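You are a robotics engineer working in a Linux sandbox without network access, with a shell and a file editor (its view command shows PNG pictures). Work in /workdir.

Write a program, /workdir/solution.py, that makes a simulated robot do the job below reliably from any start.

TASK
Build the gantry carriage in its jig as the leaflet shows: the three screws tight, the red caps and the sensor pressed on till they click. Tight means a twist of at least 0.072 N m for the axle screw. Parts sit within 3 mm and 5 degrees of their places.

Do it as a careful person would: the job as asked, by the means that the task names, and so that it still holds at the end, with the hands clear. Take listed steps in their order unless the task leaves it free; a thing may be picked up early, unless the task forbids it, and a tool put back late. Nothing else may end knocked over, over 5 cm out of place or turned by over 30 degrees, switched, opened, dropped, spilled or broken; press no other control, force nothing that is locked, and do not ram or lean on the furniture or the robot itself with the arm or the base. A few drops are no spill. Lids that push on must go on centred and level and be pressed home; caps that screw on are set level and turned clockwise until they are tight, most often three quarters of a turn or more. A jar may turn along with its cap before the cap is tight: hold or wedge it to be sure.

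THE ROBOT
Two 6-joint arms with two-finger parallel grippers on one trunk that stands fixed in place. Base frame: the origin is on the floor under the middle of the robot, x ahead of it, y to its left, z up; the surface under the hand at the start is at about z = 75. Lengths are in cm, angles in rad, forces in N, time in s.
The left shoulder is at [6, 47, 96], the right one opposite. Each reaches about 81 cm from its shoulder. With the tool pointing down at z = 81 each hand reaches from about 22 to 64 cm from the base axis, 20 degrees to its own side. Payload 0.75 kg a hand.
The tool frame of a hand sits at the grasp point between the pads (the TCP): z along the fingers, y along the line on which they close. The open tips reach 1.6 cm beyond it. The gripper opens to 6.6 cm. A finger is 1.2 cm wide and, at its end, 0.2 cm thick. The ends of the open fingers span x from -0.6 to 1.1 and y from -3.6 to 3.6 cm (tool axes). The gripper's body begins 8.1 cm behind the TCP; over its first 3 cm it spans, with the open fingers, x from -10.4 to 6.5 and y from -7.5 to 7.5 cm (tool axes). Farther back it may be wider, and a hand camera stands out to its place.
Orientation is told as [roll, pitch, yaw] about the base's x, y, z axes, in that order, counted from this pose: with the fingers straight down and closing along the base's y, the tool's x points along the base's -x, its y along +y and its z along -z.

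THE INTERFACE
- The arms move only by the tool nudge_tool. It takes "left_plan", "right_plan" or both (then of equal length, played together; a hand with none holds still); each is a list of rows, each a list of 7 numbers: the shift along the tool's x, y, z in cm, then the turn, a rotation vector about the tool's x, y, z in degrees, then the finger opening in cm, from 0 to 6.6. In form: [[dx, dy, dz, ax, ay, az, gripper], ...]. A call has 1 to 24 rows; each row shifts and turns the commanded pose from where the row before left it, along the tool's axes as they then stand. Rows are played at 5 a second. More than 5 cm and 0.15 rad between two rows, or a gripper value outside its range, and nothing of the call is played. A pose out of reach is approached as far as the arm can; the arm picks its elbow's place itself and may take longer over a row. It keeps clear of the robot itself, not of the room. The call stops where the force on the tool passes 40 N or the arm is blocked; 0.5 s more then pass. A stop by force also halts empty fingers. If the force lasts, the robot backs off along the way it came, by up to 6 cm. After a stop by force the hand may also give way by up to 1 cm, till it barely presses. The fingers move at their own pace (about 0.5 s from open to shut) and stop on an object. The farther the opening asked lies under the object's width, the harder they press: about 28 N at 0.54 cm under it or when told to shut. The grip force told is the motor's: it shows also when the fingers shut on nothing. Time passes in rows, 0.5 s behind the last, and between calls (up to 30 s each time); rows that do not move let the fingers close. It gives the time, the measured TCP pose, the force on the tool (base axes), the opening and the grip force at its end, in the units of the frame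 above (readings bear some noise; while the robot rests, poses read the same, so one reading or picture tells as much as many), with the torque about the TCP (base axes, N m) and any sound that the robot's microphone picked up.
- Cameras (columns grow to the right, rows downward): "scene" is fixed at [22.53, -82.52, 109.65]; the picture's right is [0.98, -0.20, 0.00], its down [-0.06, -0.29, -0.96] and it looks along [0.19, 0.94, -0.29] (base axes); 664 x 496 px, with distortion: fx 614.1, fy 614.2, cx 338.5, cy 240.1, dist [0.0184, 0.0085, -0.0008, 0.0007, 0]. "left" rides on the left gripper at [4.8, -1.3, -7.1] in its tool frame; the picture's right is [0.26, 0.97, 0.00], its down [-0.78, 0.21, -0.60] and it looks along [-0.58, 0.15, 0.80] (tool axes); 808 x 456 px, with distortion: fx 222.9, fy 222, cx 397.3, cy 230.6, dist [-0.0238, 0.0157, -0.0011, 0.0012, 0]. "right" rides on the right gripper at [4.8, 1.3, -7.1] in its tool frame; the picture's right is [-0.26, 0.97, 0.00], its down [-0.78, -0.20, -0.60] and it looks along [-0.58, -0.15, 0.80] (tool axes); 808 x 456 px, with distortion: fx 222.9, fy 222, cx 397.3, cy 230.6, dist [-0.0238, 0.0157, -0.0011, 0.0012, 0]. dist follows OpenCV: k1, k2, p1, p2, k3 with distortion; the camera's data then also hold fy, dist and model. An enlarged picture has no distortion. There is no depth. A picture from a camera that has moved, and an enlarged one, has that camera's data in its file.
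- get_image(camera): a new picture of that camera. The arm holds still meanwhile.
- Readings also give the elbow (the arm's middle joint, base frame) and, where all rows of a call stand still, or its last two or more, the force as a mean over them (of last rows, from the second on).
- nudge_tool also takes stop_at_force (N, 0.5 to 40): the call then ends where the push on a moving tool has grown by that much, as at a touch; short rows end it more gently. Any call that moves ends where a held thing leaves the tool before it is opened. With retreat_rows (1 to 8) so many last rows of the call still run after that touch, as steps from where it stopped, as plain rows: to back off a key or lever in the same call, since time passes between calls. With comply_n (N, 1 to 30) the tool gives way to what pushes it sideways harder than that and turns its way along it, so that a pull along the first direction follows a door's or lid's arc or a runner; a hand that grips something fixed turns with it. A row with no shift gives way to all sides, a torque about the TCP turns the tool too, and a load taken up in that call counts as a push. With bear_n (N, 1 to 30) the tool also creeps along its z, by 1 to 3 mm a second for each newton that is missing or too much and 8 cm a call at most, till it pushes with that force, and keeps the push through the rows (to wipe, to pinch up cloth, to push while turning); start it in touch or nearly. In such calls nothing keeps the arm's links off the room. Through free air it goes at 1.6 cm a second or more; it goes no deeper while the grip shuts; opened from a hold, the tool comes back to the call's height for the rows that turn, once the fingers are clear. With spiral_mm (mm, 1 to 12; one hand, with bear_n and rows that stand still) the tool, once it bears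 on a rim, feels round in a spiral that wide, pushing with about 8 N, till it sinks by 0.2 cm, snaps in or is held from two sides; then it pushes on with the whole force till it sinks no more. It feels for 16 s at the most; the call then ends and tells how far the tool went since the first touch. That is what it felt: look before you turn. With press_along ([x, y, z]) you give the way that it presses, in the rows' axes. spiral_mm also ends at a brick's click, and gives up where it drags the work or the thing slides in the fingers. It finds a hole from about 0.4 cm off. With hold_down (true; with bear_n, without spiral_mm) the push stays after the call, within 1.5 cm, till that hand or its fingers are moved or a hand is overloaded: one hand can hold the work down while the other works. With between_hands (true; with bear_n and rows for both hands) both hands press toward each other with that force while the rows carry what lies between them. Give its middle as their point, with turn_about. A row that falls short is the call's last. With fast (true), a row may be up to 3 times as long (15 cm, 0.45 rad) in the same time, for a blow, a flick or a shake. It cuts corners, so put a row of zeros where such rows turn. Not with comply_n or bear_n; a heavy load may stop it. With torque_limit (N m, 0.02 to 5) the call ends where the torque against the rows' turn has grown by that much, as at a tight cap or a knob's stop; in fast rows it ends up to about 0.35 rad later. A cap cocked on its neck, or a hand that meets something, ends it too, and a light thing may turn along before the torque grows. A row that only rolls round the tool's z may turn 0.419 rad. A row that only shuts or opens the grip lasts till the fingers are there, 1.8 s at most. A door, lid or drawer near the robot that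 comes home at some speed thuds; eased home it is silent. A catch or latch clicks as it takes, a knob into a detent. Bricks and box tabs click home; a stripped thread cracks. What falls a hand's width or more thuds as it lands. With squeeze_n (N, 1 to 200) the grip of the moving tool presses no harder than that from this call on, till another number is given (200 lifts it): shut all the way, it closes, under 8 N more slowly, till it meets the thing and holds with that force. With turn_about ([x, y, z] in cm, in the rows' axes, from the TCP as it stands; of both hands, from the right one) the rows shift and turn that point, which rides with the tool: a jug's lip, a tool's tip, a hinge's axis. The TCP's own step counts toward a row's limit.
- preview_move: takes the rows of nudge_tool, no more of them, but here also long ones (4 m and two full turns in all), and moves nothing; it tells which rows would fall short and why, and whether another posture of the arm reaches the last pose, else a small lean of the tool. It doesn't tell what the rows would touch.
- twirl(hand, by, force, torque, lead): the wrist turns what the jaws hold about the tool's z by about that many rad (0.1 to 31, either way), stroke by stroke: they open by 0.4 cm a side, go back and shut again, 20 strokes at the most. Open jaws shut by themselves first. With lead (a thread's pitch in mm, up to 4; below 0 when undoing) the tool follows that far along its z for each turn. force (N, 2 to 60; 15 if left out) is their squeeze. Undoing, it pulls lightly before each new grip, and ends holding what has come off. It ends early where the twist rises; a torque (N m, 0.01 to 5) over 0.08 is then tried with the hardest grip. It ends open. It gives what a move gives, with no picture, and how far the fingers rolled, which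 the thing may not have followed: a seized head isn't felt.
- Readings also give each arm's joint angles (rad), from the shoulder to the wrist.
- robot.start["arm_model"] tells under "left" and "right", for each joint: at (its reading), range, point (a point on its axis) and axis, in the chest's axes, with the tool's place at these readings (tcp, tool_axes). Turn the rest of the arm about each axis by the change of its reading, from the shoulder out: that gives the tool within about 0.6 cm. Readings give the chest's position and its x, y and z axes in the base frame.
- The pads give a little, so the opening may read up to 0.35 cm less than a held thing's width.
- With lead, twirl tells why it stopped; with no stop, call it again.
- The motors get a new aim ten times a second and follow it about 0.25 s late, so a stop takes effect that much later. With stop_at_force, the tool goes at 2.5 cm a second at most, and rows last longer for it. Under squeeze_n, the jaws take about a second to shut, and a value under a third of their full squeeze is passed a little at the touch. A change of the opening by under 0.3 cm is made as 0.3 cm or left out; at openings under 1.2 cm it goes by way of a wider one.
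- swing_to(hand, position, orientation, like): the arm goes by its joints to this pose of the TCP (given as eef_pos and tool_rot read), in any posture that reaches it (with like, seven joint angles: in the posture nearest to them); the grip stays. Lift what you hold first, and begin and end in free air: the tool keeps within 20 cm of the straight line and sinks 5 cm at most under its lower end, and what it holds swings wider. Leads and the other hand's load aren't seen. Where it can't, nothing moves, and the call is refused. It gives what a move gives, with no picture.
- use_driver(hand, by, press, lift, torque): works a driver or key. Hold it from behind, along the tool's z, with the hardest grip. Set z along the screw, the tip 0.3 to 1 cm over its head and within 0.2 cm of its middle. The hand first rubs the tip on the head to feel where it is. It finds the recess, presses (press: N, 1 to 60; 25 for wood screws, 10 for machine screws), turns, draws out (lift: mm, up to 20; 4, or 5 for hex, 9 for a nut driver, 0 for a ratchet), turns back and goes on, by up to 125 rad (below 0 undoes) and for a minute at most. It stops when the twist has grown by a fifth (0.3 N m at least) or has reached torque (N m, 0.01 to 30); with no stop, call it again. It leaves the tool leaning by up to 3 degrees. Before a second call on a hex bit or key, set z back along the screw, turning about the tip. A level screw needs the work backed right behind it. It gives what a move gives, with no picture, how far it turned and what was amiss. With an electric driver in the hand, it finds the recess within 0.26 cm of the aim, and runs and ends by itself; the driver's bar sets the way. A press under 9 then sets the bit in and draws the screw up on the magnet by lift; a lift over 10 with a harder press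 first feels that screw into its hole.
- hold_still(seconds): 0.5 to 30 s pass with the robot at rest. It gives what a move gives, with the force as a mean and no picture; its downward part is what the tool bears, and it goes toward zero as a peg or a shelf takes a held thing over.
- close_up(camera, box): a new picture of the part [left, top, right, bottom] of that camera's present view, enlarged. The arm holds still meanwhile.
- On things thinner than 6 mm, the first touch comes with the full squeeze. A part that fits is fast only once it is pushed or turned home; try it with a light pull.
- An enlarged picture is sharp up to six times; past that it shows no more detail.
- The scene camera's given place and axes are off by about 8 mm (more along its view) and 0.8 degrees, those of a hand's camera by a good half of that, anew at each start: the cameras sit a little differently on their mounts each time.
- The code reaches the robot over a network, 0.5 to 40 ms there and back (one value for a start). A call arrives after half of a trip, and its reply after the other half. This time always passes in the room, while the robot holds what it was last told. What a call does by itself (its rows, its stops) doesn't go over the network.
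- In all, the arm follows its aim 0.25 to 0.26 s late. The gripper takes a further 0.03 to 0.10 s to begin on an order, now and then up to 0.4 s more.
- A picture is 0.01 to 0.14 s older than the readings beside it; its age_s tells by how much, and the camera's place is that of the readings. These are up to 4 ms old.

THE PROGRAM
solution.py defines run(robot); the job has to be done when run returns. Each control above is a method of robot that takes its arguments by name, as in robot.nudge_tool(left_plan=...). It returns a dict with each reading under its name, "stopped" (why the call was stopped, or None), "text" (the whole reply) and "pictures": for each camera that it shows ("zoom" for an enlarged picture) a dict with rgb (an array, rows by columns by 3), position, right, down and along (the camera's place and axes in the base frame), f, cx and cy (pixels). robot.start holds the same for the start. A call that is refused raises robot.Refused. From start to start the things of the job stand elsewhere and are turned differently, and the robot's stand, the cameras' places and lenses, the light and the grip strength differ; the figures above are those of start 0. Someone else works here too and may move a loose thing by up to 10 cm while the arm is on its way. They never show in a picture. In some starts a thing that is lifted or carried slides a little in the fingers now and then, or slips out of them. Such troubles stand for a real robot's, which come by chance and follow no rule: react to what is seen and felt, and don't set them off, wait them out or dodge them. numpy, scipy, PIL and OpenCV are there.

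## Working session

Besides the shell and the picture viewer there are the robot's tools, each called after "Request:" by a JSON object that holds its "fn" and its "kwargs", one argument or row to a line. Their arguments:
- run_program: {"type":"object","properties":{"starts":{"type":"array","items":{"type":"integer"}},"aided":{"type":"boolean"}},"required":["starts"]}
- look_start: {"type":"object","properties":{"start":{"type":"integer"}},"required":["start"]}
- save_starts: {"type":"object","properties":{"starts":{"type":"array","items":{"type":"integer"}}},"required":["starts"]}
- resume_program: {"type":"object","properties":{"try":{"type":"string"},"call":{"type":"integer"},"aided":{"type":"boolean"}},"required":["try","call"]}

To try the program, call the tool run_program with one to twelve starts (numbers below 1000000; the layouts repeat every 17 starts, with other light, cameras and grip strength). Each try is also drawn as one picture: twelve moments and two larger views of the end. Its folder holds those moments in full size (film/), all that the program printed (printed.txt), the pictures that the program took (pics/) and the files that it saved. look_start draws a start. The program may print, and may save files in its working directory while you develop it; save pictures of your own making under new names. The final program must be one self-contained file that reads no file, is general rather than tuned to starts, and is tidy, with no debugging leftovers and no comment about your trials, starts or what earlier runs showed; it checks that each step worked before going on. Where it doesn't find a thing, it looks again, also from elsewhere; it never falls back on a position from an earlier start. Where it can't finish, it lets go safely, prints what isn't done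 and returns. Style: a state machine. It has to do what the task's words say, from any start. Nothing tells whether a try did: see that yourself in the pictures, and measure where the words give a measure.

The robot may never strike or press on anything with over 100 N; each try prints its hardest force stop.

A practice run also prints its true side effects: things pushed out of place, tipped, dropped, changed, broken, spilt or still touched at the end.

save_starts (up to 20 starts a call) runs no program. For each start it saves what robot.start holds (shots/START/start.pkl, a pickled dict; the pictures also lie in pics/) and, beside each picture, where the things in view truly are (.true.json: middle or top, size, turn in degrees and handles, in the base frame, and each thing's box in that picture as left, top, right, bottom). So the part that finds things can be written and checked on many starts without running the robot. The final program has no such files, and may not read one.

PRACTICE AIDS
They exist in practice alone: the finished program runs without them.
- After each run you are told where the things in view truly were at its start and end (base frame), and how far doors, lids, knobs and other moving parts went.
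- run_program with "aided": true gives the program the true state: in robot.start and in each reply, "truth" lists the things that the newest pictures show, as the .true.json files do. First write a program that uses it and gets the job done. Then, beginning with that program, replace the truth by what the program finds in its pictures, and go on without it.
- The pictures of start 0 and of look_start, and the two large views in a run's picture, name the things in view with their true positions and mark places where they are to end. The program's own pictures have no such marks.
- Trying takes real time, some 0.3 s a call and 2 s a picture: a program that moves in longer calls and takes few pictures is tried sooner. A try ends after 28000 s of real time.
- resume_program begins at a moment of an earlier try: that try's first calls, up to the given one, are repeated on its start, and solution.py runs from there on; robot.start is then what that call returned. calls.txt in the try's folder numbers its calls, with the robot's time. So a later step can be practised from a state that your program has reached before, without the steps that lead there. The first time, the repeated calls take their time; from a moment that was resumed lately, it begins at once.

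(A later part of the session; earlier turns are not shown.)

Request:
{"fn": "run_program", "kwargs": {
  "starts": [0,20],
  "aided": true
}}

```text
start 0: the program crashed; ended at 7 s after 5 calls; force stops 0; side effects: none; picture: runs/010_start0/film.png
truly, at the start (base frame, cm): round spacer middle [55.0, -5.9, 75.5], turned -25.0 degrees; round spacer middle [23.6, 1.4, 75.5], turned 62.0 degrees; hexagon spacer middle [45.6, 23.1, 75.5], turned 127.0 degrees; round spacer middle [52.0, 10.8, 75.5], turned 9.0 degrees; round spacer middle [37.6, 21.7, 75.5], turned -128.0 degrees; hexagon spacer middle [37.7, 13.6, 75.5], turned -111.0 degrees; guide wheel middle [56.5, -0.2, 75.5], turned 72.0 degrees; guide wheel middle [54.5, 32.7, 75.5], turned 161.0 degrees; guide wheel middle [34.5, 42.1, 75.5], turned 52.0 degrees; tool plate middle [28.4, 22.1, 76.6], turned -91.0 degrees; belt idler middle [32.5, -26.4, 75.7], turned -123.0 degrees; belt idler middle [36.9, -11.9, 75.7], turned 161.0 degrees; axle screw middle [49.8, -12.3, 75.3], turned -17.0 degrees; axle screw middle [31.9, -10.8, 75.3], turned 104.0 degrees; axle screw middle [27.5, -23.8, 75.3], turned -41.0 degrees; idler cap middle [46.5, 17.0, 75.5], turned 5.0 degrees
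truly, at the end (base frame, cm): round spacer middle [23.6, 1.4, 75.5], turned 62.0 degrees; hexagon spacer middle [45.6, 23.1, 75.5], turned 127.0 degrees; round spacer middle [52.0, 10.8, 75.5], turned 9.0 degrees; round spacer middle [37.6, 21.7, 75.5], turned -128.0 degrees; hexagon spacer middle [37.7, 13.6, 75.5], turned -111.0 degrees; guide wheel middle [56.5, -0.2, 75.5], turned 72.0 degrees; guide wheel middle [54.5, 32.7, 75.5], turned 161.0 degrees; guide wheel middle [34.5, 42.1, 75.5], turned 52.0 degrees; tool plate middle [28.4, 22.1, 76.6], turned -91.0 degrees; belt idler middle [32.5, -26.4, 75.7], turned -123.0 degrees; belt idler middle [36.9, -11.9, 75.7], turned 161.0 degrees; axle screw middle [49.8, -12.3, 75.3], turned -17.0 degrees; axle screw middle [31.9, -10.8, 75.3], turned 104.0 degrees; axle screw middle [27.5, -23.8, 75.3], turned -41.0 degrees; idler cap middle [46.5, 17.0, 75.5], turned 5.0 degrees; idler cap middle [35.0, -35.3, 75.5], turned 151.0 degrees
Traceback (most recent call last):
  File "solution.py", line 9, in run
    R.look(); print(R.reply['text']); print(R.reply.keys())
    ~~~~~~^^
  File "/workdir/dev/sol.py", line 551, in look
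    self.read(self.robot.get_image(camera=self.name))
    ~~~~~~~~~^^^^^^^^^^^^^^^^^^^^^^^^^^^^^^^^^^^^^^^^
  File "/workdir/dev/sol.py", line 447, in read
    pose = shift(reply[self.name + '_eef_pos'])
                 ~~~~~^^^^^^^^^^^^^^^^^^^^^^^^
KeyError: 'right_eef_pos'

start 20: the program crashed; ended at 4 s after 4 calls; force stops 0; side effects: none; picture: runs/010_start20/film.png
truly, at the start (base frame, cm): round spacer middle [41.9, -12.4, 75.5], turned -148.0 degrees; round spacer middle [50.8, 17.1, 75.5], turned 27.0 degrees; hexagon spacer middle [63.4, 15.4, 75.5], turned -120.0 degrees; round spacer middle [55.9, -5.3, 75.5], turned -27.0 degrees; round spacer middle [36.8, 34.9, 75.5], turned -85.0 degrees; hexagon spacer middle [61.6, 26.4, 75.5], turned 136.0 degrees; guide wheel middle [61.3, -7.4, 75.5], turned -99.0 degrees; guide wheel middle [60.2, 34.3, 75.5], turned 3.0 degrees; guide wheel middle [60.3, 10.2, 75.5], turned 166.0 degrees; tool plate middle [40.2, 25.1, 76.6], turned -176.0 degrees; belt idler middle [35.2, -27.6, 75.7], turned 113.0 degrees; belt idler middle [60.7, 2.8, 75.7], turned -113.0 degrees; axle screw middle [31.1, 8.4, 75.3], turned -103.0 degrees; axle screw middle [37.1, -13.0, 75.3], turned -38.0 degrees; axle screw middle [42.2, -17.0, 75.3], turned 132.0 degrees; idler cap middle [51.0, -10.2, 75.5], turned 49.0 degrees
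truly, at the end (base frame, cm): round spacer middle [41.9, -12.4, 75.5], turned -148.0 degrees; round spacer middle [50.8, 17.1, 75.5], turned 27.0 degrees; hexagon spacer middle [63.4, 15.4, 75.5], turned -120.0 degrees; round spacer middle [55.9, -5.3, 75.5], turned -27.0 degrees; round spacer middle [36.8, 34.9, 75.5], turned -85.0 degrees; hexagon spacer middle [61.6, 26.4, 75.5], turned 136.0 degrees; guide wheel middle [61.3, -7.4, 75.5], turned -99.0 degrees; guide wheel middle [60.2, 34.3, 75.5], turned 3.0 degrees; guide wheel middle [60.3, 10.2, 75.5], turned 166.0 degrees; tool plate middle [40.2, 25.1, 76.6], turned -176.0 degrees; belt idler middle [35.2, -27.6, 75.7], turned 113.0 degrees; belt idler middle [60.7, 2.8, 75.7], turned -113.0 degrees; axle screw middle [31.1, 8.4, 75.3], turned -103.0 degrees; axle screw middle [37.1, -13.0, 75.3], turned -38.0 degrees; axle screw middle [42.2, -17.0, 75.3], turned 132.0 degrees; idler cap middle [51.0, -10.2, 75.5], turned 49.0 degrees
Traceback (most recent call last):
  File "solution.py", line 8, in run
    h.anchor(2); h.follow([h.arm.solve(shift([28,45*h.side,106])@pointing(0))])
                 ~~~~~~~~^^^^^^^^^^^^^^^^^^^^^^^^^^^^^^^^^^^^^^^^^^^^^^^^^^^^^^
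  File "/workdir/dev/sol.py", line 511, in follow
    self.play(aims, stride)
    ~~~~~~~~~^^^^^^^^^^^^^^
  File "/workdir/dev/sol.py", line 491, in play
    self.read(self.robot.nudge_tool(**{self.name + '_plan': rows[first:first + 24]}, **options))
              ~~~~~~~~~~~~~~~~~~~~~^^^^^^^^^^^^^^^^^^^^^^^^^^^^^^^^^^^^^^^^^^^^^^^^^^^^^^^^^^^^
Refused: row 2 steps farther than a row can; nothing moved
```

```bash
cd /workdir; ls; ls dev dev/src; wc -l dev/src/*; cat dev/src/10_geometry.py dev/src/20_shapes.py
```

```text
dev
pics
runs
shots
solution.py
start0
v
dev:
__pycache__
an1.py
an2.py
an3.py
an4.py
an5.py
build.py
calib0.py
edge.py
geo.py
geo2.py
geo3.py
geo4.py
geo5.py
geo6.py
kin.py
mont.py
plotq.py
reb.py
rect.py
sol.py
src
topdown.py
x0.pkl

dev/src:
10_geometry.py
20_shapes.py
30_pictures.py
40_hand.py
  157 dev/src/10_geometry.py
  111 dev/src/20_shapes.py
  132 dev/src/30_pictures.py
  164 dev/src/40_hand.py
  564 total
"""Builds the gantry carriage in its jig, step by step as the leaflet shows.

The hands first survey the bench and calibrate themselves on the jig. Every part then goes through
one state machine: find it, plan a grasp, pick it, fit it and inspect the result. Parts that lie
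the wrong way up or out of the fitting hand's reach are set down once more on the way.
Lengths are in cm, angles in rad, forces in N. A pose is a 4 x 4 matrix.
"""
import itertools
from dataclasses import dataclass, field
from enum import Enum, auto

import cv2
import numpy as np
from scipy import ndimage
from scipy.optimize import least_squares, minimize
from scipy.spatial import ConvexHull
from scipy.spatial.transform import Rotation

deg = np.radians
norm = np.linalg.norm
UP = np.array([0.0, 0.0, 1.0])


class Trouble(Exception):
    """A step did not work out; the state machine decides what to try next."""


# ------------------------------------------------------------------------------------------ poses

def turn(axis, angle):
    """Pose that turns about coordinate axis 0, 1 or 2; an array of angles gives an array of poses."""
    angle = np.asarray(angle, float)
    pose = np.tile(np.eye(4), angle.shape + (1, 1))
    i, j = (axis + 1) % 3, (axis + 2) % 3
    pose[..., i, i] = pose[..., j, j] = np.cos(angle)
    pose[..., j, i] = np.sin(angle)
    pose[..., i, j] = -np.sin(angle)
    return pose


def shift(offset):
    offset = np.asarray(offset, float)
    pose = np.tile(np.eye(4), offset.shape[:-1] + (1, 1))
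    pose[..., :3, 3] = offset
    return pose


def origin(pose):
    return pose[..., :3, 3]


def moved_to(pose, point):
    return shift(point - origin(pose)) @ pose


def invert(pose):
    return np.linalg.inv(pose)


def apply(pose, points):
    """Points carried by a pose; with an array of poses, a row of points for each."""
    points = np.asarray(points, float)
    carried = points @ np.swapaxes(pose[..., :3, :3], -1, -2)
    return carried + (origin(pose) if points.ndim == 1 else origin(pose)[..., None, :])


def from_twist(twist):
    """Pose from a rotation vector followed by a shift."""
    pose = shift(twist[3:])
    pose[:3, :3] = Rotation.from_rotvec(twist[:3]).as_matrix()
    return pose


def to_twist(pose):
    return np.concatenate([Rotation.from_matrix(pose[..., :3, :3]).as_rotvec(), origin(pose)], -1)


def heading(vector):
    return np.arctan2(vector[..., 1], vector[..., 0])


def angle_between(a, b):
    return np.arctan2(norm(np.cross(a, b), axis=-1), (a * b).sum(-1))


def spread(angles, lengths):
    """Standard deviations of a twist: three angles in degrees and three lengths."""
    return np.r_[deg(np.broadcast_to(angles, 3)), np.broadcast_to(lengths, 3)]


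def pointing(yaw, pitch=0.0, roll=0.0):
    """Tool attitude: fingers down, swung forward by pitch about the closing line, turned by yaw."""
    return turn(2, yaw) @ turn(0, roll) @ turn(1, np.pi - np.asarray(pitch))


# ------------------------------------------------------------------------------------- kinematics

class Linkage:
    """The six joints of one arm. The side is +1 for the left arm and -1 for the right."""
    UPPER, CRANK, FORE, HAND = np.hypot(30.0, 6.0), np.arctan2(6.0, 30.0), 30.0, 19.97
    LOWEST = np.array([-1.2, -1.5, 0.62, -2.0, 0.33, -2.88])
    HIGHEST = np.array([1.6, 1.16, 2.75, 2.0, 2.08, 2.88])

    def __init__(self, side):
        self.sign = -side
        self.shoulder = np.array([6.0, 47.0 * side, 96.0])

    def frames(self, q):
        """The frame behind each joint, then that of the tool."""
        q = np.moveaxis(np.asarray(q), -1, 0)
        waist = shift(self.shoulder) @ turn(2, self.sign * q[0])
        upper = waist @ turn(1, q[1])
        fore = upper @ shift([6.0, 0.0, 30.0]) @ turn(1, q[2])
        wrist = fore @ shift(self.FORE * UP) @ turn(2, self.sign * q[3])
        bent = wrist @ turn(1, q[4])
        rolled = bent @ turn(2, self.sign * q[5])
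        return waist, upper, fore, wrist, bent, rolled, rolled @ shift(self.HAND * UP)

    def pose(self, q):
        return self.frames(q)[-1]

    def jacobian(self, q, point):
        """How the joints turn the tool (rows 0 to 2) and move a point riding on it (rows 3 to 5)."""
        frames = self.frames(q)[:6]
        axes = np.array([f[:3, k] * (self.sign if k == 2 else 1) for f, k in zip(frames, (2, 1, 1, 2, 1, 2))])
        return np.vstack([axes.T, np.cross(axes, point - origin(np.array(frames))).T])

    def solve(self, pose):
        """Joint angles for a pose, or NaN where the arm is too short."""
        wrist = origin(pose) - self.HAND * pose[..., :3, 2] - self.shoulder
        cosine = ((wrist ** 2).sum(-1) - self.UPPER ** 2 - self.FORE ** 2) / (2 * self.UPPER * self.FORE)
        bend = np.arccos(np.where(abs(cosine) < 1, cosine, np.nan))
        lean = (np.arctan2(norm(wrist[..., :2], axis=-1), wrist[..., 2])
                - np.arctan2(self.FORE * np.sin(bend), self.UPPER + self.FORE * np.cos(bend)))
        rest = turn(1, -lean - bend) @ turn(2, -heading(wrist)) @ pose
        return np.stack([self.sign * heading(wrist), lean - self.CRANK, bend + self.CRANK,
                         self.sign * heading(rest[..., :3, 2]), np.arccos(np.clip(rest[..., 2, 2], -1, 1)),
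                         self.sign * np.arctan2(rest[..., 2, 1], -rest[..., 2, 0])], -1)

    def strain(self, q):
        """How awkward a posture is: small when easy, infinite when out of range."""
        margin = np.minimum(q - self.LOWEST, self.HIGHEST - q)
        with np.errstate(invalid='ignore'):
            inside = (margin > 0).all(-1)
        tight = np.clip(1 - margin / [0.2, 0.1, 0.5, 1.2, 0.3, 0.15], 0, None) ** 2 @ [1, 1, 2.5, 2, 1, 0.5]
        return np.where(inside, tight + 0.05 * q[..., 5] ** 2, np.inf)

    def load(self, q):
        """Rough torque of the arm's own weight about each joint, in N m."""
        elbow, wrist, tool = (origin(self.frames(q)[k]) for k in (2, 3, 6))
        torque = np.zeros(6)
        for point, weight, joints in (((self.shoulder + elbow) / 2, 8, 2), ((elbow + wrist) / 2, 8, 3),
                                      (0.6 * wrist + 0.4 * tool, 9, 6)):
            torque[:joints] -= weight * self.jacobian(q, point)[5, :joints] / 100
        return torque


# ----------------------------------------------------------------------------------------- shapes

# Colour step from the outside to the inside of an edge; 'any' takes a step of whatever colour.
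EDGE_COLOURS = dict(purple=(0, -0.9, 0.9), warm=(0.7, 0, -0.7), red=(0.8, -0.8, 0), blue=(0, -0.8, 0.8),
                    light=(0.35, 0.35, 0.35), dark=(-0.35, -0.35, -0.35), any=(0, 0, 0))


def circle(radius, z, centre=(0, 0), corners=32):
    a = np.arange(corners) * 2 * np.pi / corners
    return np.c_[centre[0] + radius * np.cos(a), centre[1] + radius * np.sin(a), np.full(corners, z)]


def oblong(length, width, z, radius=0.0, centre=(0, 0)):
    arc = np.linspace(0, np.pi / 2, 5 if radius else 1)
    corners = [np.c_[sx * (length / 2 - radius) + radius * np.cos(arc + k * np.pi / 2),
                     sy * (width / 2 - radius) + radius * np.sin(arc + k * np.pi / 2)]
               for k, (sx, sy) in enumerate(((1, 1), (-1, 1), (-1, -1), (1, -1)))]
    return np.c_[np.vstack(corners) + centre, np.full(4 * len(arc), z)]


def lathe(profile, centre=(0, 0), corners=32):
    return np.vstack([circle(radius, z, centre, corners) for radius, z in profile])


def slab(length, width, bottom, top, radius=0.0, bevel=0.0, centre=(0, 0)):
    levels = ((bevel, bottom), (0, bottom + bevel), (0, top - bevel), (bevel, top))
    return np.unique(np.vstack([oblong(length - 2 * inset, width - 2 * inset, z, max(radius - inset, 0), centre)
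                                for inset, z in levels]), axis=0)


class Shape:
    """Convex solids and flat outlines on them, each with the colour step that shows at its edges."""

    def __init__(self, solids, outlines=()):
        self.solids = [points for points, _ in solids]
        self.points = np.vstack(self.solids)
        self.planes, edges = [], []
        for points, colour in solids:
            hull = ConvexHull(points)
            self.planes.append(np.unique(hull.equations.round(5), axis=0))
            normals = hull.equations[:, :3]
            for face, k in itertools.product(range(len(normals) if colour else 0), range(3)):
                other = hull.neighbors[face, k]
                if other > face and normals[face] @ normals[other] < 0.99999:
                    ends = points[np.delete(hull.simplices[face], k)]
                    edges.append([*ends, normals[face], normals[other], normals[face] + normals[other],
                                  EDGE_COLOURS[colour]])
        for points, colour in outlines:
            following = np.roll(points, -1, 0)
            normal = np.cross(points, following).sum(0)
            normal /= norm(normal)
            edges += [[a, b, normal, np.zeros(3), np.cross(b - a, normal), EDGE_COLOURS[colour]]
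                      for a, b in zip(points, following)]
        edges = np.array(edges, float).reshape(-1, 6, 3).transpose(1, 0, 2)
        self.start, self.end, self.face, self.other_face, self.outward, self.colour = edges

    def hides(self, eye, points, margin=-0.015):
        """Which of the points lie behind one of the solids, grown by the margin."""
        hidden = np.zeros(len(points), bool)
        for planes in self.planes:
            slope = (points - eye) @ planes[:, :3].T
            crossing = (margin - planes[:, :3] @ eye - planes[:, 3]) / np.where(abs(slope) < 1e-9, 1e-9, slope)
            enter, leave = np.where(slope < 0, crossing, 0).max(1), np.where(slope >= 0, crossing, 9).min(1)
            hidden |= (enter < leave) & (enter < 1)
        return hidden

    def visible_edges(self, eye, gap):
        """Edge points an angle apart as seen from the eye, with their direction, outward side and colour."""
        sight = eye - (self.start + self.end) / 2
        distance = norm(sight, axis=1)
        grazing = 0.12 * distance * ~self.other_face.any(1)
        shown = np.flatnonzero(((self.face * sight).sum(1) > grazing) != ((self.other_face * sight).sum(1) > 0))
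        along = self.end - self.start
        lengths = (norm(np.cross(along, sight), axis=1) / distance ** 2)[shown]
        marks = np.arange(gap / 2, lengths.sum(), gap)
        k = np.searchsorted(np.cumsum(lengths), marks)
        edge = shown[k]
        points = self.end[edge] - ((np.cumsum(lengths)[k] - marks) / lengths[k])[:, None] * along[edge]
        keep = ~self.hides(eye, points)
        return points[keep], along[edge][keep], self.outward[edge][keep], self.colour[edge][keep]


# The jig's frame lies on the bench under its middle, with x towards the pair of posts.
POSTS = ((3.6, 4.2), (3.6, -4.2), (-3.6, 0.0))
BASE_TOP, POST_TOP = 1.3, 4.6
PINS, STUD = ((-2.0, 3.8), (-2.0, -3.8)), (3.8, 0.0)
PLATE_TOP, PIN_FOOT, PIN_TOP, STUD_TOP = 0.6, 0.8, 3.1, 1.3

JIG = Shape([(slab(14.4, 16.4, 0, 0.57, 0.6, 0.04), 'dark'), (slab(11, 13, 0.57, BASE_TOP, 0.75, 0.05), None)]
            + [(slab(*size, 0.57, 1.2, 0, 0.1, (sx * x, sy * y)), 'warm')
               for size, x, y in (((0.8, 2.0), 5.93, 4.7), ((2.0, 0.8), 3.7, 6.93)) for sx in (1, -1) for sy in (1, -1)]
            + [(lathe([(0.5, BASE_TOP), (0.5, POST_TOP - 0.1), (0.4, POST_TOP)], post), 'any') for post in POSTS],
            [(oblong(11, 13, BASE_TOP, 0.75), 'purple'), (oblong(1.1, 4.4, BASE_TOP + 0.01, 0, (0.6, 0)), 'light')])

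TIP = np.array([0.38, 0.0, 1.65])  # middle between the ends of the fingers, in the tool frame
TIP_HALF_WIDTH = 0.49


def finger_section(depth, opening):
    """Corners of one finger's cross-section, so far behind its end."""
    taper = min(depth, 7.5)
    xs = (TIP[0] - TIP_HALF_WIDTH - 0.36 * taper, TIP[0] + TIP_HALF_WIDTH + 0.2 * taper)
    ys = (opening / 2 + 0.097 * taper, opening / 2 + min(0.16 + 0.447 * depth, 3.0))
    return np.array([(x, y, TIP[2] - depth) for x in xs for y in ys])


def fingers(opening, length=9.5):
    finger = np.vstack([finger_section(min(depth, length), opening) for depth in (0, 6.4, 9.5)])
    return Shape([(finger, 'dark'), (finger * [1, -1, 1], 'dark')])
```

```bash
cd /workdir; cat dev/src/30_pictures.py dev/src/40_hand.py; cat solution.py; cat dev/build.py
```

```text
# --------------------------------------------------------------------------------------- pictures

@dataclass
class Match:
    """Where a shape was found in a picture, and the share of its edges that showed there."""
    pose: np.ndarray
    score: float


class Picture:
    """A picture of a hand's camera, placed in the room by that hand's present calibration."""

    def __init__(self, hand, data):
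        self.hand, self.joints, self.opening = hand, hand.joints, hand.opening
        self.rgb = cv2.GaussianBlur(data['rgb'].astype(np.float32), (0, 0), 0.8)
        self.size = np.array(self.rgb.shape[1::-1])
        self.focal = np.array([data['f'], data.get('fy', data['f'])], float)
        self.centre = np.array([data['cx'], data['cy']], float)
        self.distortion = np.array(data.get('dist', np.zeros(5)), float)
        self.calibration = None

    @property
    def tool(self):
        if self.calibration is not self.hand.calibration:
            self.calibration = self.hand.calibration
            self.tool_pose = self.hand.true_pose(self.joints)
        return self.tool_pose

    @property
    def camera(self):
        return self.tool @ self.hand.mount()

    def pixels(self, points):
        local = apply(invert(self.camera), points)
        x, y = np.moveaxis(local[..., :2] / np.maximum(local[..., 2:], 0.01), -1, 0)
        k1, k2, p1, p2, _ = self.distortion
        r2 = np.minimum(x * x + y * y, 6)
        gain = 1 + k1 * r2 + k2 * r2 * r2
        return np.stack([x * gain + 2 * p1 * x * y + p2 * (r2 + 2 * x * x),
                         y * gain + 2 * p2 * x * y + p1 * (r2 + 2 * y * y)], -1) * self.focal + self.centre

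    def on_level(self, pixels, z):
        """Where the rays of these pixels meet the level z."""
        lens = np.array([[self.focal[0], 0, self.centre[0]], [0, self.focal[1], self.centre[1]], [0, 0, 1]])
        flat = cv2.undistortPoints(np.asarray(pixels, float).reshape(-1, 1, 2), lens, self.distortion)[:, 0]
        rays = np.c_[flat, np.ones(len(flat))] @ self.camera[:3, :3].T
        eye = origin(self.camera)
        return eye + rays * ((z - eye[2]) / np.minimum(rays[:, 2], -1e-3))[:, None]

    def contains(self, pixels, border=4):
        return ((pixels >= border) & (pixels < self.size - border)).all(-1)

    def sample(self, image, pixels):
        return cv2.remap(image, pixels.astype(np.float32), None, cv2.INTER_LINEAR, borderMode=cv2.BORDER_REPLICATE)

    def silhouette(self, shape, pose, grow=0):
        mask = np.zeros(self.rgb.shape[:2], np.uint8)
        for solid in shape.solids:
            corners = np.clip(self.pixels(apply(pose, solid)), -2e4, 2e4)
            cv2.fillConvexPoly(mask, cv2.convexHull(corners.round().astype(np.int32)), 1)
        return cv2.dilate(mask, np.ones((2 * grow + 1,) * 2, np.uint8)) > 0

    def edge_points(self, shape, pose, screens):
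        """Visible edge points of a shape, with their pixels, outward normals in the picture and colours."""
        eye = origin(self.camera)
        points, along, outward, colours = shape.visible_edges(apply(invert(pose), eye), 4 / self.focal[0])
        pixels = self.pixels(apply(pose, points))
        keep = self.contains(pixels)
        for screen, where, margin in screens:
            keep[keep] = ~screen.hides(apply(invert(where), eye), apply(invert(where) @ pose, points[keep]), margin)
        along, outward = (self.pixels(apply(pose, points + 1e-3 * d)) - pixels for d in (along, outward))
        normals = along[:, ::-1] * [1, -1] / (norm(along, axis=1)[:, None] + 1e-12)
        normals *= np.sign((normals * outward).sum(1))[:, None]
        return points[keep], pixels[keep], normals[keep], colours[keep]

    def edge_strength(self, pixels, normals, colours, reach):
        """The fitting colour step along each normal, from -reach to +reach pixels."""
        offsets = np.arange(-reach - 1, reach + 2)
        profile = self.sample(self.rgb, pixels[:, None] + offsets[:, None] * normals[:, None])
        step = (profile[:, :-2] - profile[:, 2:]) / 2
        return np.where(colours.any(1)[:, None], (step * colours[:, None]).sum(2), norm(step, axis=2) / 2)

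    def nearest_edges(self, pixels, normals, colours, reach):
        """The pixel of the best edge along each normal, and how far it can be trusted."""
        strength = self.edge_strength(pixels, normals, colours, reach)
        offsets = np.arange(1 - reach, reach)
        before, at, after = strength[:, :-2], strength[:, 1:-1], strength[:, 2:]
        peaks = np.maximum(at, 0) * ((at >= before) & (at > after))
        best = np.arange(len(pixels)), (np.sqrt(peaks) * np.exp(-0.8 * (offsets / reach) ** 2)).argmax(1)
        fine = 0.5 * (before - after)[best] / np.minimum((before - 2 * at + after)[best], -1e-6)
        offset = offsets[best[1]] + np.clip(fine, -0.5, 0.5)
        return pixels + offset[:, None] * normals, np.clip((peaks[best] - 2) / 6, 0, 1)

    def best_slide(self, pixels, normals, colours, slide):
        """The shift of all edge points together, up to so many pixels, that meets most edges."""
        reach = int(1.5 * slide) + 1
        strength = np.sqrt(np.maximum(self.edge_strength(pixels, normals, colours, reach), 0))
        strength = cv2.blur(strength.astype(np.float32), (5, 1))
        steps = np.arange(-slide, slide + 1, max(1, slide // 15))
        shifts = np.stack(np.meshgrid(steps, steps), -1).reshape(-1, 2)
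        votes = strength[np.arange(len(pixels)), (shifts @ normals.T).round().astype(int) + reach].mean(1)
        return shifts[votes.argmax()], votes.max()

    def match(self, shape, guess, sigma, screens=(), pivot=None, reach=12, slide=0):
        """Fits a shape to the edges. Sigma tells how far the guess may be off, in the pivot's frame."""
        pivot = guess if pivot is None else pivot
        inside, prior = invert(pivot) @ guess, np.diag(sigma ** -2.0)
        twist, pose = np.zeros(6), guess

        def step(points, normals, misses, weights):
            local = apply(from_twist(twist) @ inside, points)
            moves = [np.cross(axis, local - twist[3:]) for axis in np.eye(3)] + [0 * local + axis for axis in np.eye(3)]
            pixels = self.pixels(apply(pivot, local + 1e-4 * np.array([0 * local] + moves)))
            slopes = 1e4 * ((pixels[1:] - pixels[0]) * normals).sum(2)
            return np.linalg.solve((slopes * weights) @ slopes.T + prior, slopes @ (weights * misses) - prior @ twist)

        for span in [0] * bool(slide) + [max(round(reach * k), 3) for k in (1, 1, 0.67, 0.5, 0.33, 0, 0)]:
            points, pixels, normals, colours = self.edge_points(shape, pose, screens)
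            if len(points) < 10:
                return Match(guess, 0.0)
            if span:
                targets, trust = self.nearest_edges(pixels, normals, colours, span)
            else:
                targets, trust = pixels + self.best_slide(pixels, normals, colours, slide)[0], 1
            for width in (1.2 * span, 0.8 * span, 0.55 * span) if span else (None,):
                misses = ((targets - self.pixels(apply(pose, points))) * normals).sum(1)
                weights = 0.15 if width is None else np.maximum(1 - (misses / width) ** 2, 0) ** 2 * (3 / width) ** 2
                twist = twist + step(points, normals, misses, trust * weights * min(1, 60 / len(points)))
                pose = pivot @ from_twist(twist) @ inside
        return Match(pose, float(((abs(misses) < 1.2) & (trust > 0.2)).mean()))


# ------------------------------------------------------------------------------------------ hands

class Friction:
    """Learns where each joint comes to rest beside its aim: a drift, a sag under load and a dead band."""

    def __init__(self):
        self.state = 1e-3 * np.array([np.zeros(6), [0, 2.6, 1.6, 1, 1, 0], [6, 16, 8, 2.5, 2, 6]]).T
        self.variance = np.array([np.diag(1e-6 * np.array([4, 0.5, band ** 2])) for band in (2, 5, 3, 1, 1, 2)])

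    @staticmethod
    def causes(load, direction):
        return np.c_[np.ones(6), load, -direction]

    def offset(self, load, direction):
        return (self.state * self.causes(load, direction)).sum(1)

    def learn(self, load, direction, miss):
        self.variance[:, 0, 0] += 4e-6
        for j, causes in enumerate(self.causes(load, direction)):
            if direction[j]:
                gain = self.variance[j] @ causes / (causes @ self.variance[j] @ causes + 4e-6)
                self.state[j] += gain * np.clip(miss[j], -0.025, 0.025)
                self.variance[j] -= np.outer(gain, causes @ self.variance[j])


class Hand:
    """One arm with its gripper and camera. Its poses are true ones: the readings, corrected by a calibration."""
    OPEN = 6.6
    COMPLIANCE = 1 / np.array([60, 125, 180, 40, 40, 20])  # rad per N m
    # Joint offsets, sag of the joints per N m of load, and the twist of the camera on its mount.
    CALIBRATION_SPREAD = np.r_[np.full(6, deg(2.0)), [1e-5, 2e-3, 2e-3, 4e-3, 4e-3, 1e-5], spread(0.5, 0.4)]

    def __init__(self, robot, name):
        self.robot, self.name = robot, name
        self.side = 1 if name == 'left' else -1
        self.arm = Linkage(self.side)
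        self.calibration = np.zeros(18)
        self.friction = Friction()
        self.lens = robot.start['pictures'][name]
        self.nominal_mount = from_twist(np.r_[Rotation.from_matrix(
            [[0.2557 * self.side, -0.7755, -0.5772], [0.9667, 0.2051 * self.side, 0.1527 * self.side],
             [0.0, -0.5971, 0.8022]]).as_rotvec(), 4.8, -1.28 * self.side, -7.15])
        self.grip, self.aim, self.sounds = self.OPEN, None, []
        self.read(robot.start)

    def read(self, reply):
        pose = shift(reply[self.name + '_eef_pos'])
        pose[:3, :3] = Rotation.from_euler('xyz', reply[self.name + '_tool_rot']).as_matrix()
        self.joints = self.arm.solve(pose @ pointing(0))
        self.opening = reply[self.name + '_width']
        self.force = np.array(reply.get(self.name + '_mean force', reply[self.name + '_contact_force']))
        self.reply = reply

    def correction(self, joints, calibration=None):
        calibration = self.calibration if calibration is None else calibration
        return calibration[:6] + calibration[6:12] * self.arm.load(joints)

    def true_pose(self, joints):
        return self.arm.pose(joints + self.correction(joints))

    def mount(self, calibration=None):
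        return self.nominal_mount @ from_twist((self.calibration if calibration is None else calibration)[12:])

    @property
    def posture(self):
        return self.joints + self.correction(self.joints)

    @property
    def pose(self):
        return self.arm.pose(self.posture)

    def anchor(self, rise=0.0):
        """Gives the arm an absolute aim at its present place, so that later rows start from a known pose."""
        pose = shift(rise * UP) @ self.arm.pose(self.joints)
        self.aim = self.arm.solve(pose)
        angles = Rotation.from_matrix((pose @ pointing(0))[:3, :3]).as_euler('xyz')
        self.read(self.robot.swing_to(hand=self.name, position=origin(pose).tolist(), orientation=angles.tolist(),
                                      like=np.insert(self.aim, 2, 0).tolist()))

    def play(self, aims, stride=4.0, **options):
        """Sends the arm through these joint aims."""
        rows, passed = [], [self.aim]
        for aim in aims:
            step = to_twist(invert(self.arm.pose(passed[-1])) @ self.arm.pose(aim))
            count = 1 + int(max(norm(step[:3]) / 0.125, norm(step[3:]) / stride, abs(aim - passed[-1]).max() / 0.15))
            passed += list(np.linspace(passed[-1], aim, count + 1)[1:])
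        poses = self.arm.pose(np.array(passed))
        for step in to_twist(invert(poses[:-1]) @ poses[1:]):
            rows.append([*step[3:].tolist(), *np.degrees(step[:3]).tolist(), float(self.grip)])
        for first in range(0, len(rows), 24):
            self.read(self.robot.nudge_tool(**{self.name + '_plan': rows[first:first + 24]}, **options))
            if self.reply['stopped']:
                reason = self.reply['stopped']
                self.anchor(0.5)
                raise Trouble(f'the {self.name} arm was stopped: {reason}')
        self.aim = passed[-1]

    def follow(self, postures, push=0.0, stride=4.0):
        """Goes through true postures, leading each joint by its friction and by a downward push."""
        aims, last = [], self.joints
        for posture in postures:
            joints = posture - self.correction(posture - self.correction(posture))
            direction = np.sign(joints - last) * (abs(joints - last) > 2e-4)
            load = self.arm.load(joints)
            pushing = -push * self.arm.jacobian(joints, origin(self.arm.pose(joints)))[5] / 100
            lead = self.COMPLIANCE * pushing - self.friction.offset(load, direction)
            if not aims and abs(joints - last).max() > 0.02:
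                aims.append(last + lead)
            aims.append(joints + lead)
            last = joints
        self.play(aims, stride)
        self.friction.learn(load, direction, self.joints - joints)

    def miss(self, goal, point):
        """The turn and the shift, in base axes, that take a point of the tool to where the goal pose has it."""
        pose = self.pose
        return np.r_[to_twist(goal @ invert(pose))[:3], apply(goal, point) - apply(pose, point)]

    def step_towards(self, goal, point, tolerance):
        """The next posture on the way to a goal, leaving the sticky big joints alone where the wrist can do."""
        posture = self.posture
        slopes = self.arm.jacobian(posture, apply(self.pose, point)) / tolerance[:, None]
        wanted = self.miss(goal, point) / tolerance
        options = []
        for big in itertools.product((False, True), repeat=3):
            used = np.array(big + (True,) * 3)
            change = np.zeros(6)
            change[used] = np.linalg.lstsq(slopes[:, used], wanted, rcond=None)[0]
            options.append((((slopes @ change - wanted) ** 2).sum() + np.dot(big, (0.3, 0.6, 0.4)), posture + change))
        return min(options, key=lambda option: option[0])[1]

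    def settle(self, goal, point=TIP, across=0.04, height=0.1, tries=10):
        """Brings a point of the tool to where the goal pose has it; tells whether it got within the tolerances."""
        tolerance = spread(1.0, (across, across, height))
        for _ in range(tries):
            if (abs(self.miss(goal, point)) < tolerance).all():
                return True
            self.follow([self.step_towards(goal, point, tolerance)])
        return (abs(self.miss(goal, point)) < tolerance).all()

    def rest(self, rows=1, **options):
        """Aims at the middle of each joint's dead band, where it does not creep."""
        aim = self.joints - self.friction.offset(self.arm.load(self.joints), np.zeros(6))
        self.play([aim] * rows, **options)

    def set_fingers(self, opening, **options):
        self.grip = opening
        self.rest(2, **options)

    def look(self):
        self.read(self.robot.get_image(camera=self.name))
        return Picture(self, self.reply['pictures'][self.name])

    def zoom(self, points):
        """An enlarged picture that holds these points."""
        wide = Picture(self, self.lens)
        pixels = np.clip(wide.pixels(np.reshape(points, (-1, 3))), 0, wide.size)
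        half = wide.size * np.clip((np.ptp(pixels, axis=0) / wide.size).max() / 2, 1 / 12, 1 / 2)
        middle = np.clip((pixels.min(0) + pixels.max(0)) / 2, half, wide.size - half)
        box = np.r_[middle - half, middle + half].round().astype(int).tolist()
        self.read(self.robot.close_up(camera=self.name, box=box))
        return Picture(self, self.reply['pictures']['zoom'])


import sys; sys.path.insert(0,'/workdir/dev')
from sol import *
import pickle
np.set_printoptions(precision=1,suppress=True,linewidth=250)
def run(robot):
    L,R=Hand(robot,'left'),Hand(robot,'right')
    for h in (L,R):
        h.anchor(2); h.follow([h.arm.solve(shift([28,45*h.side,106])@pointing(0))])
    R.look(); print(R.reply['text']); print(R.reply.keys())
    rng=np.random.default_rng(1); h=R
    for k in range(24):
        d=rng.uniform(35,68); az=rng.uniform(0.9,1.2); P=h.arm.shoulder+[d*np.cos(az),d*np.sin(az),-13]
        pitch=np.arcsin(np.clip((d-52)/20,0,.7)); G=shift(P)@pointing(az+rng.uniform(-.3,.3),pitch)
        h.follow([h.arm.solve(shift([0,0,z])@G) for z in (4,0)]); t0=h.reply['time_s']; m0=h.miss(G,TIP)[3:]*10
        ok=h.settle(G); n=round((h.reply['time_s']-t0)/.72); m1=h.miss(G,TIP)[3:]*10
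        h.rest(); m2=h.miss(G,TIP)[3:]*10; out=[]
        for dz in (.3,.6,.9,1.9):
            G2=shift([0,0,-dz])@G; h.follow([h.step_towards(G2,TIP,spread(1,(.04,.04,.1)))]); out.append(h.miss(G2,TIP)[3:]*10)
        print(k,round(d),'first',m0,ok,n,m1,'rest',m2,'down',*out)
    print(h.friction.state.T*1e3)
import glob
open('/workdir/dev/sol.py','w').write(''.join(open(f).read() for f in sorted(glob.glob('/workdir/dev/src/*.py'))).rstrip()+'\n')
```

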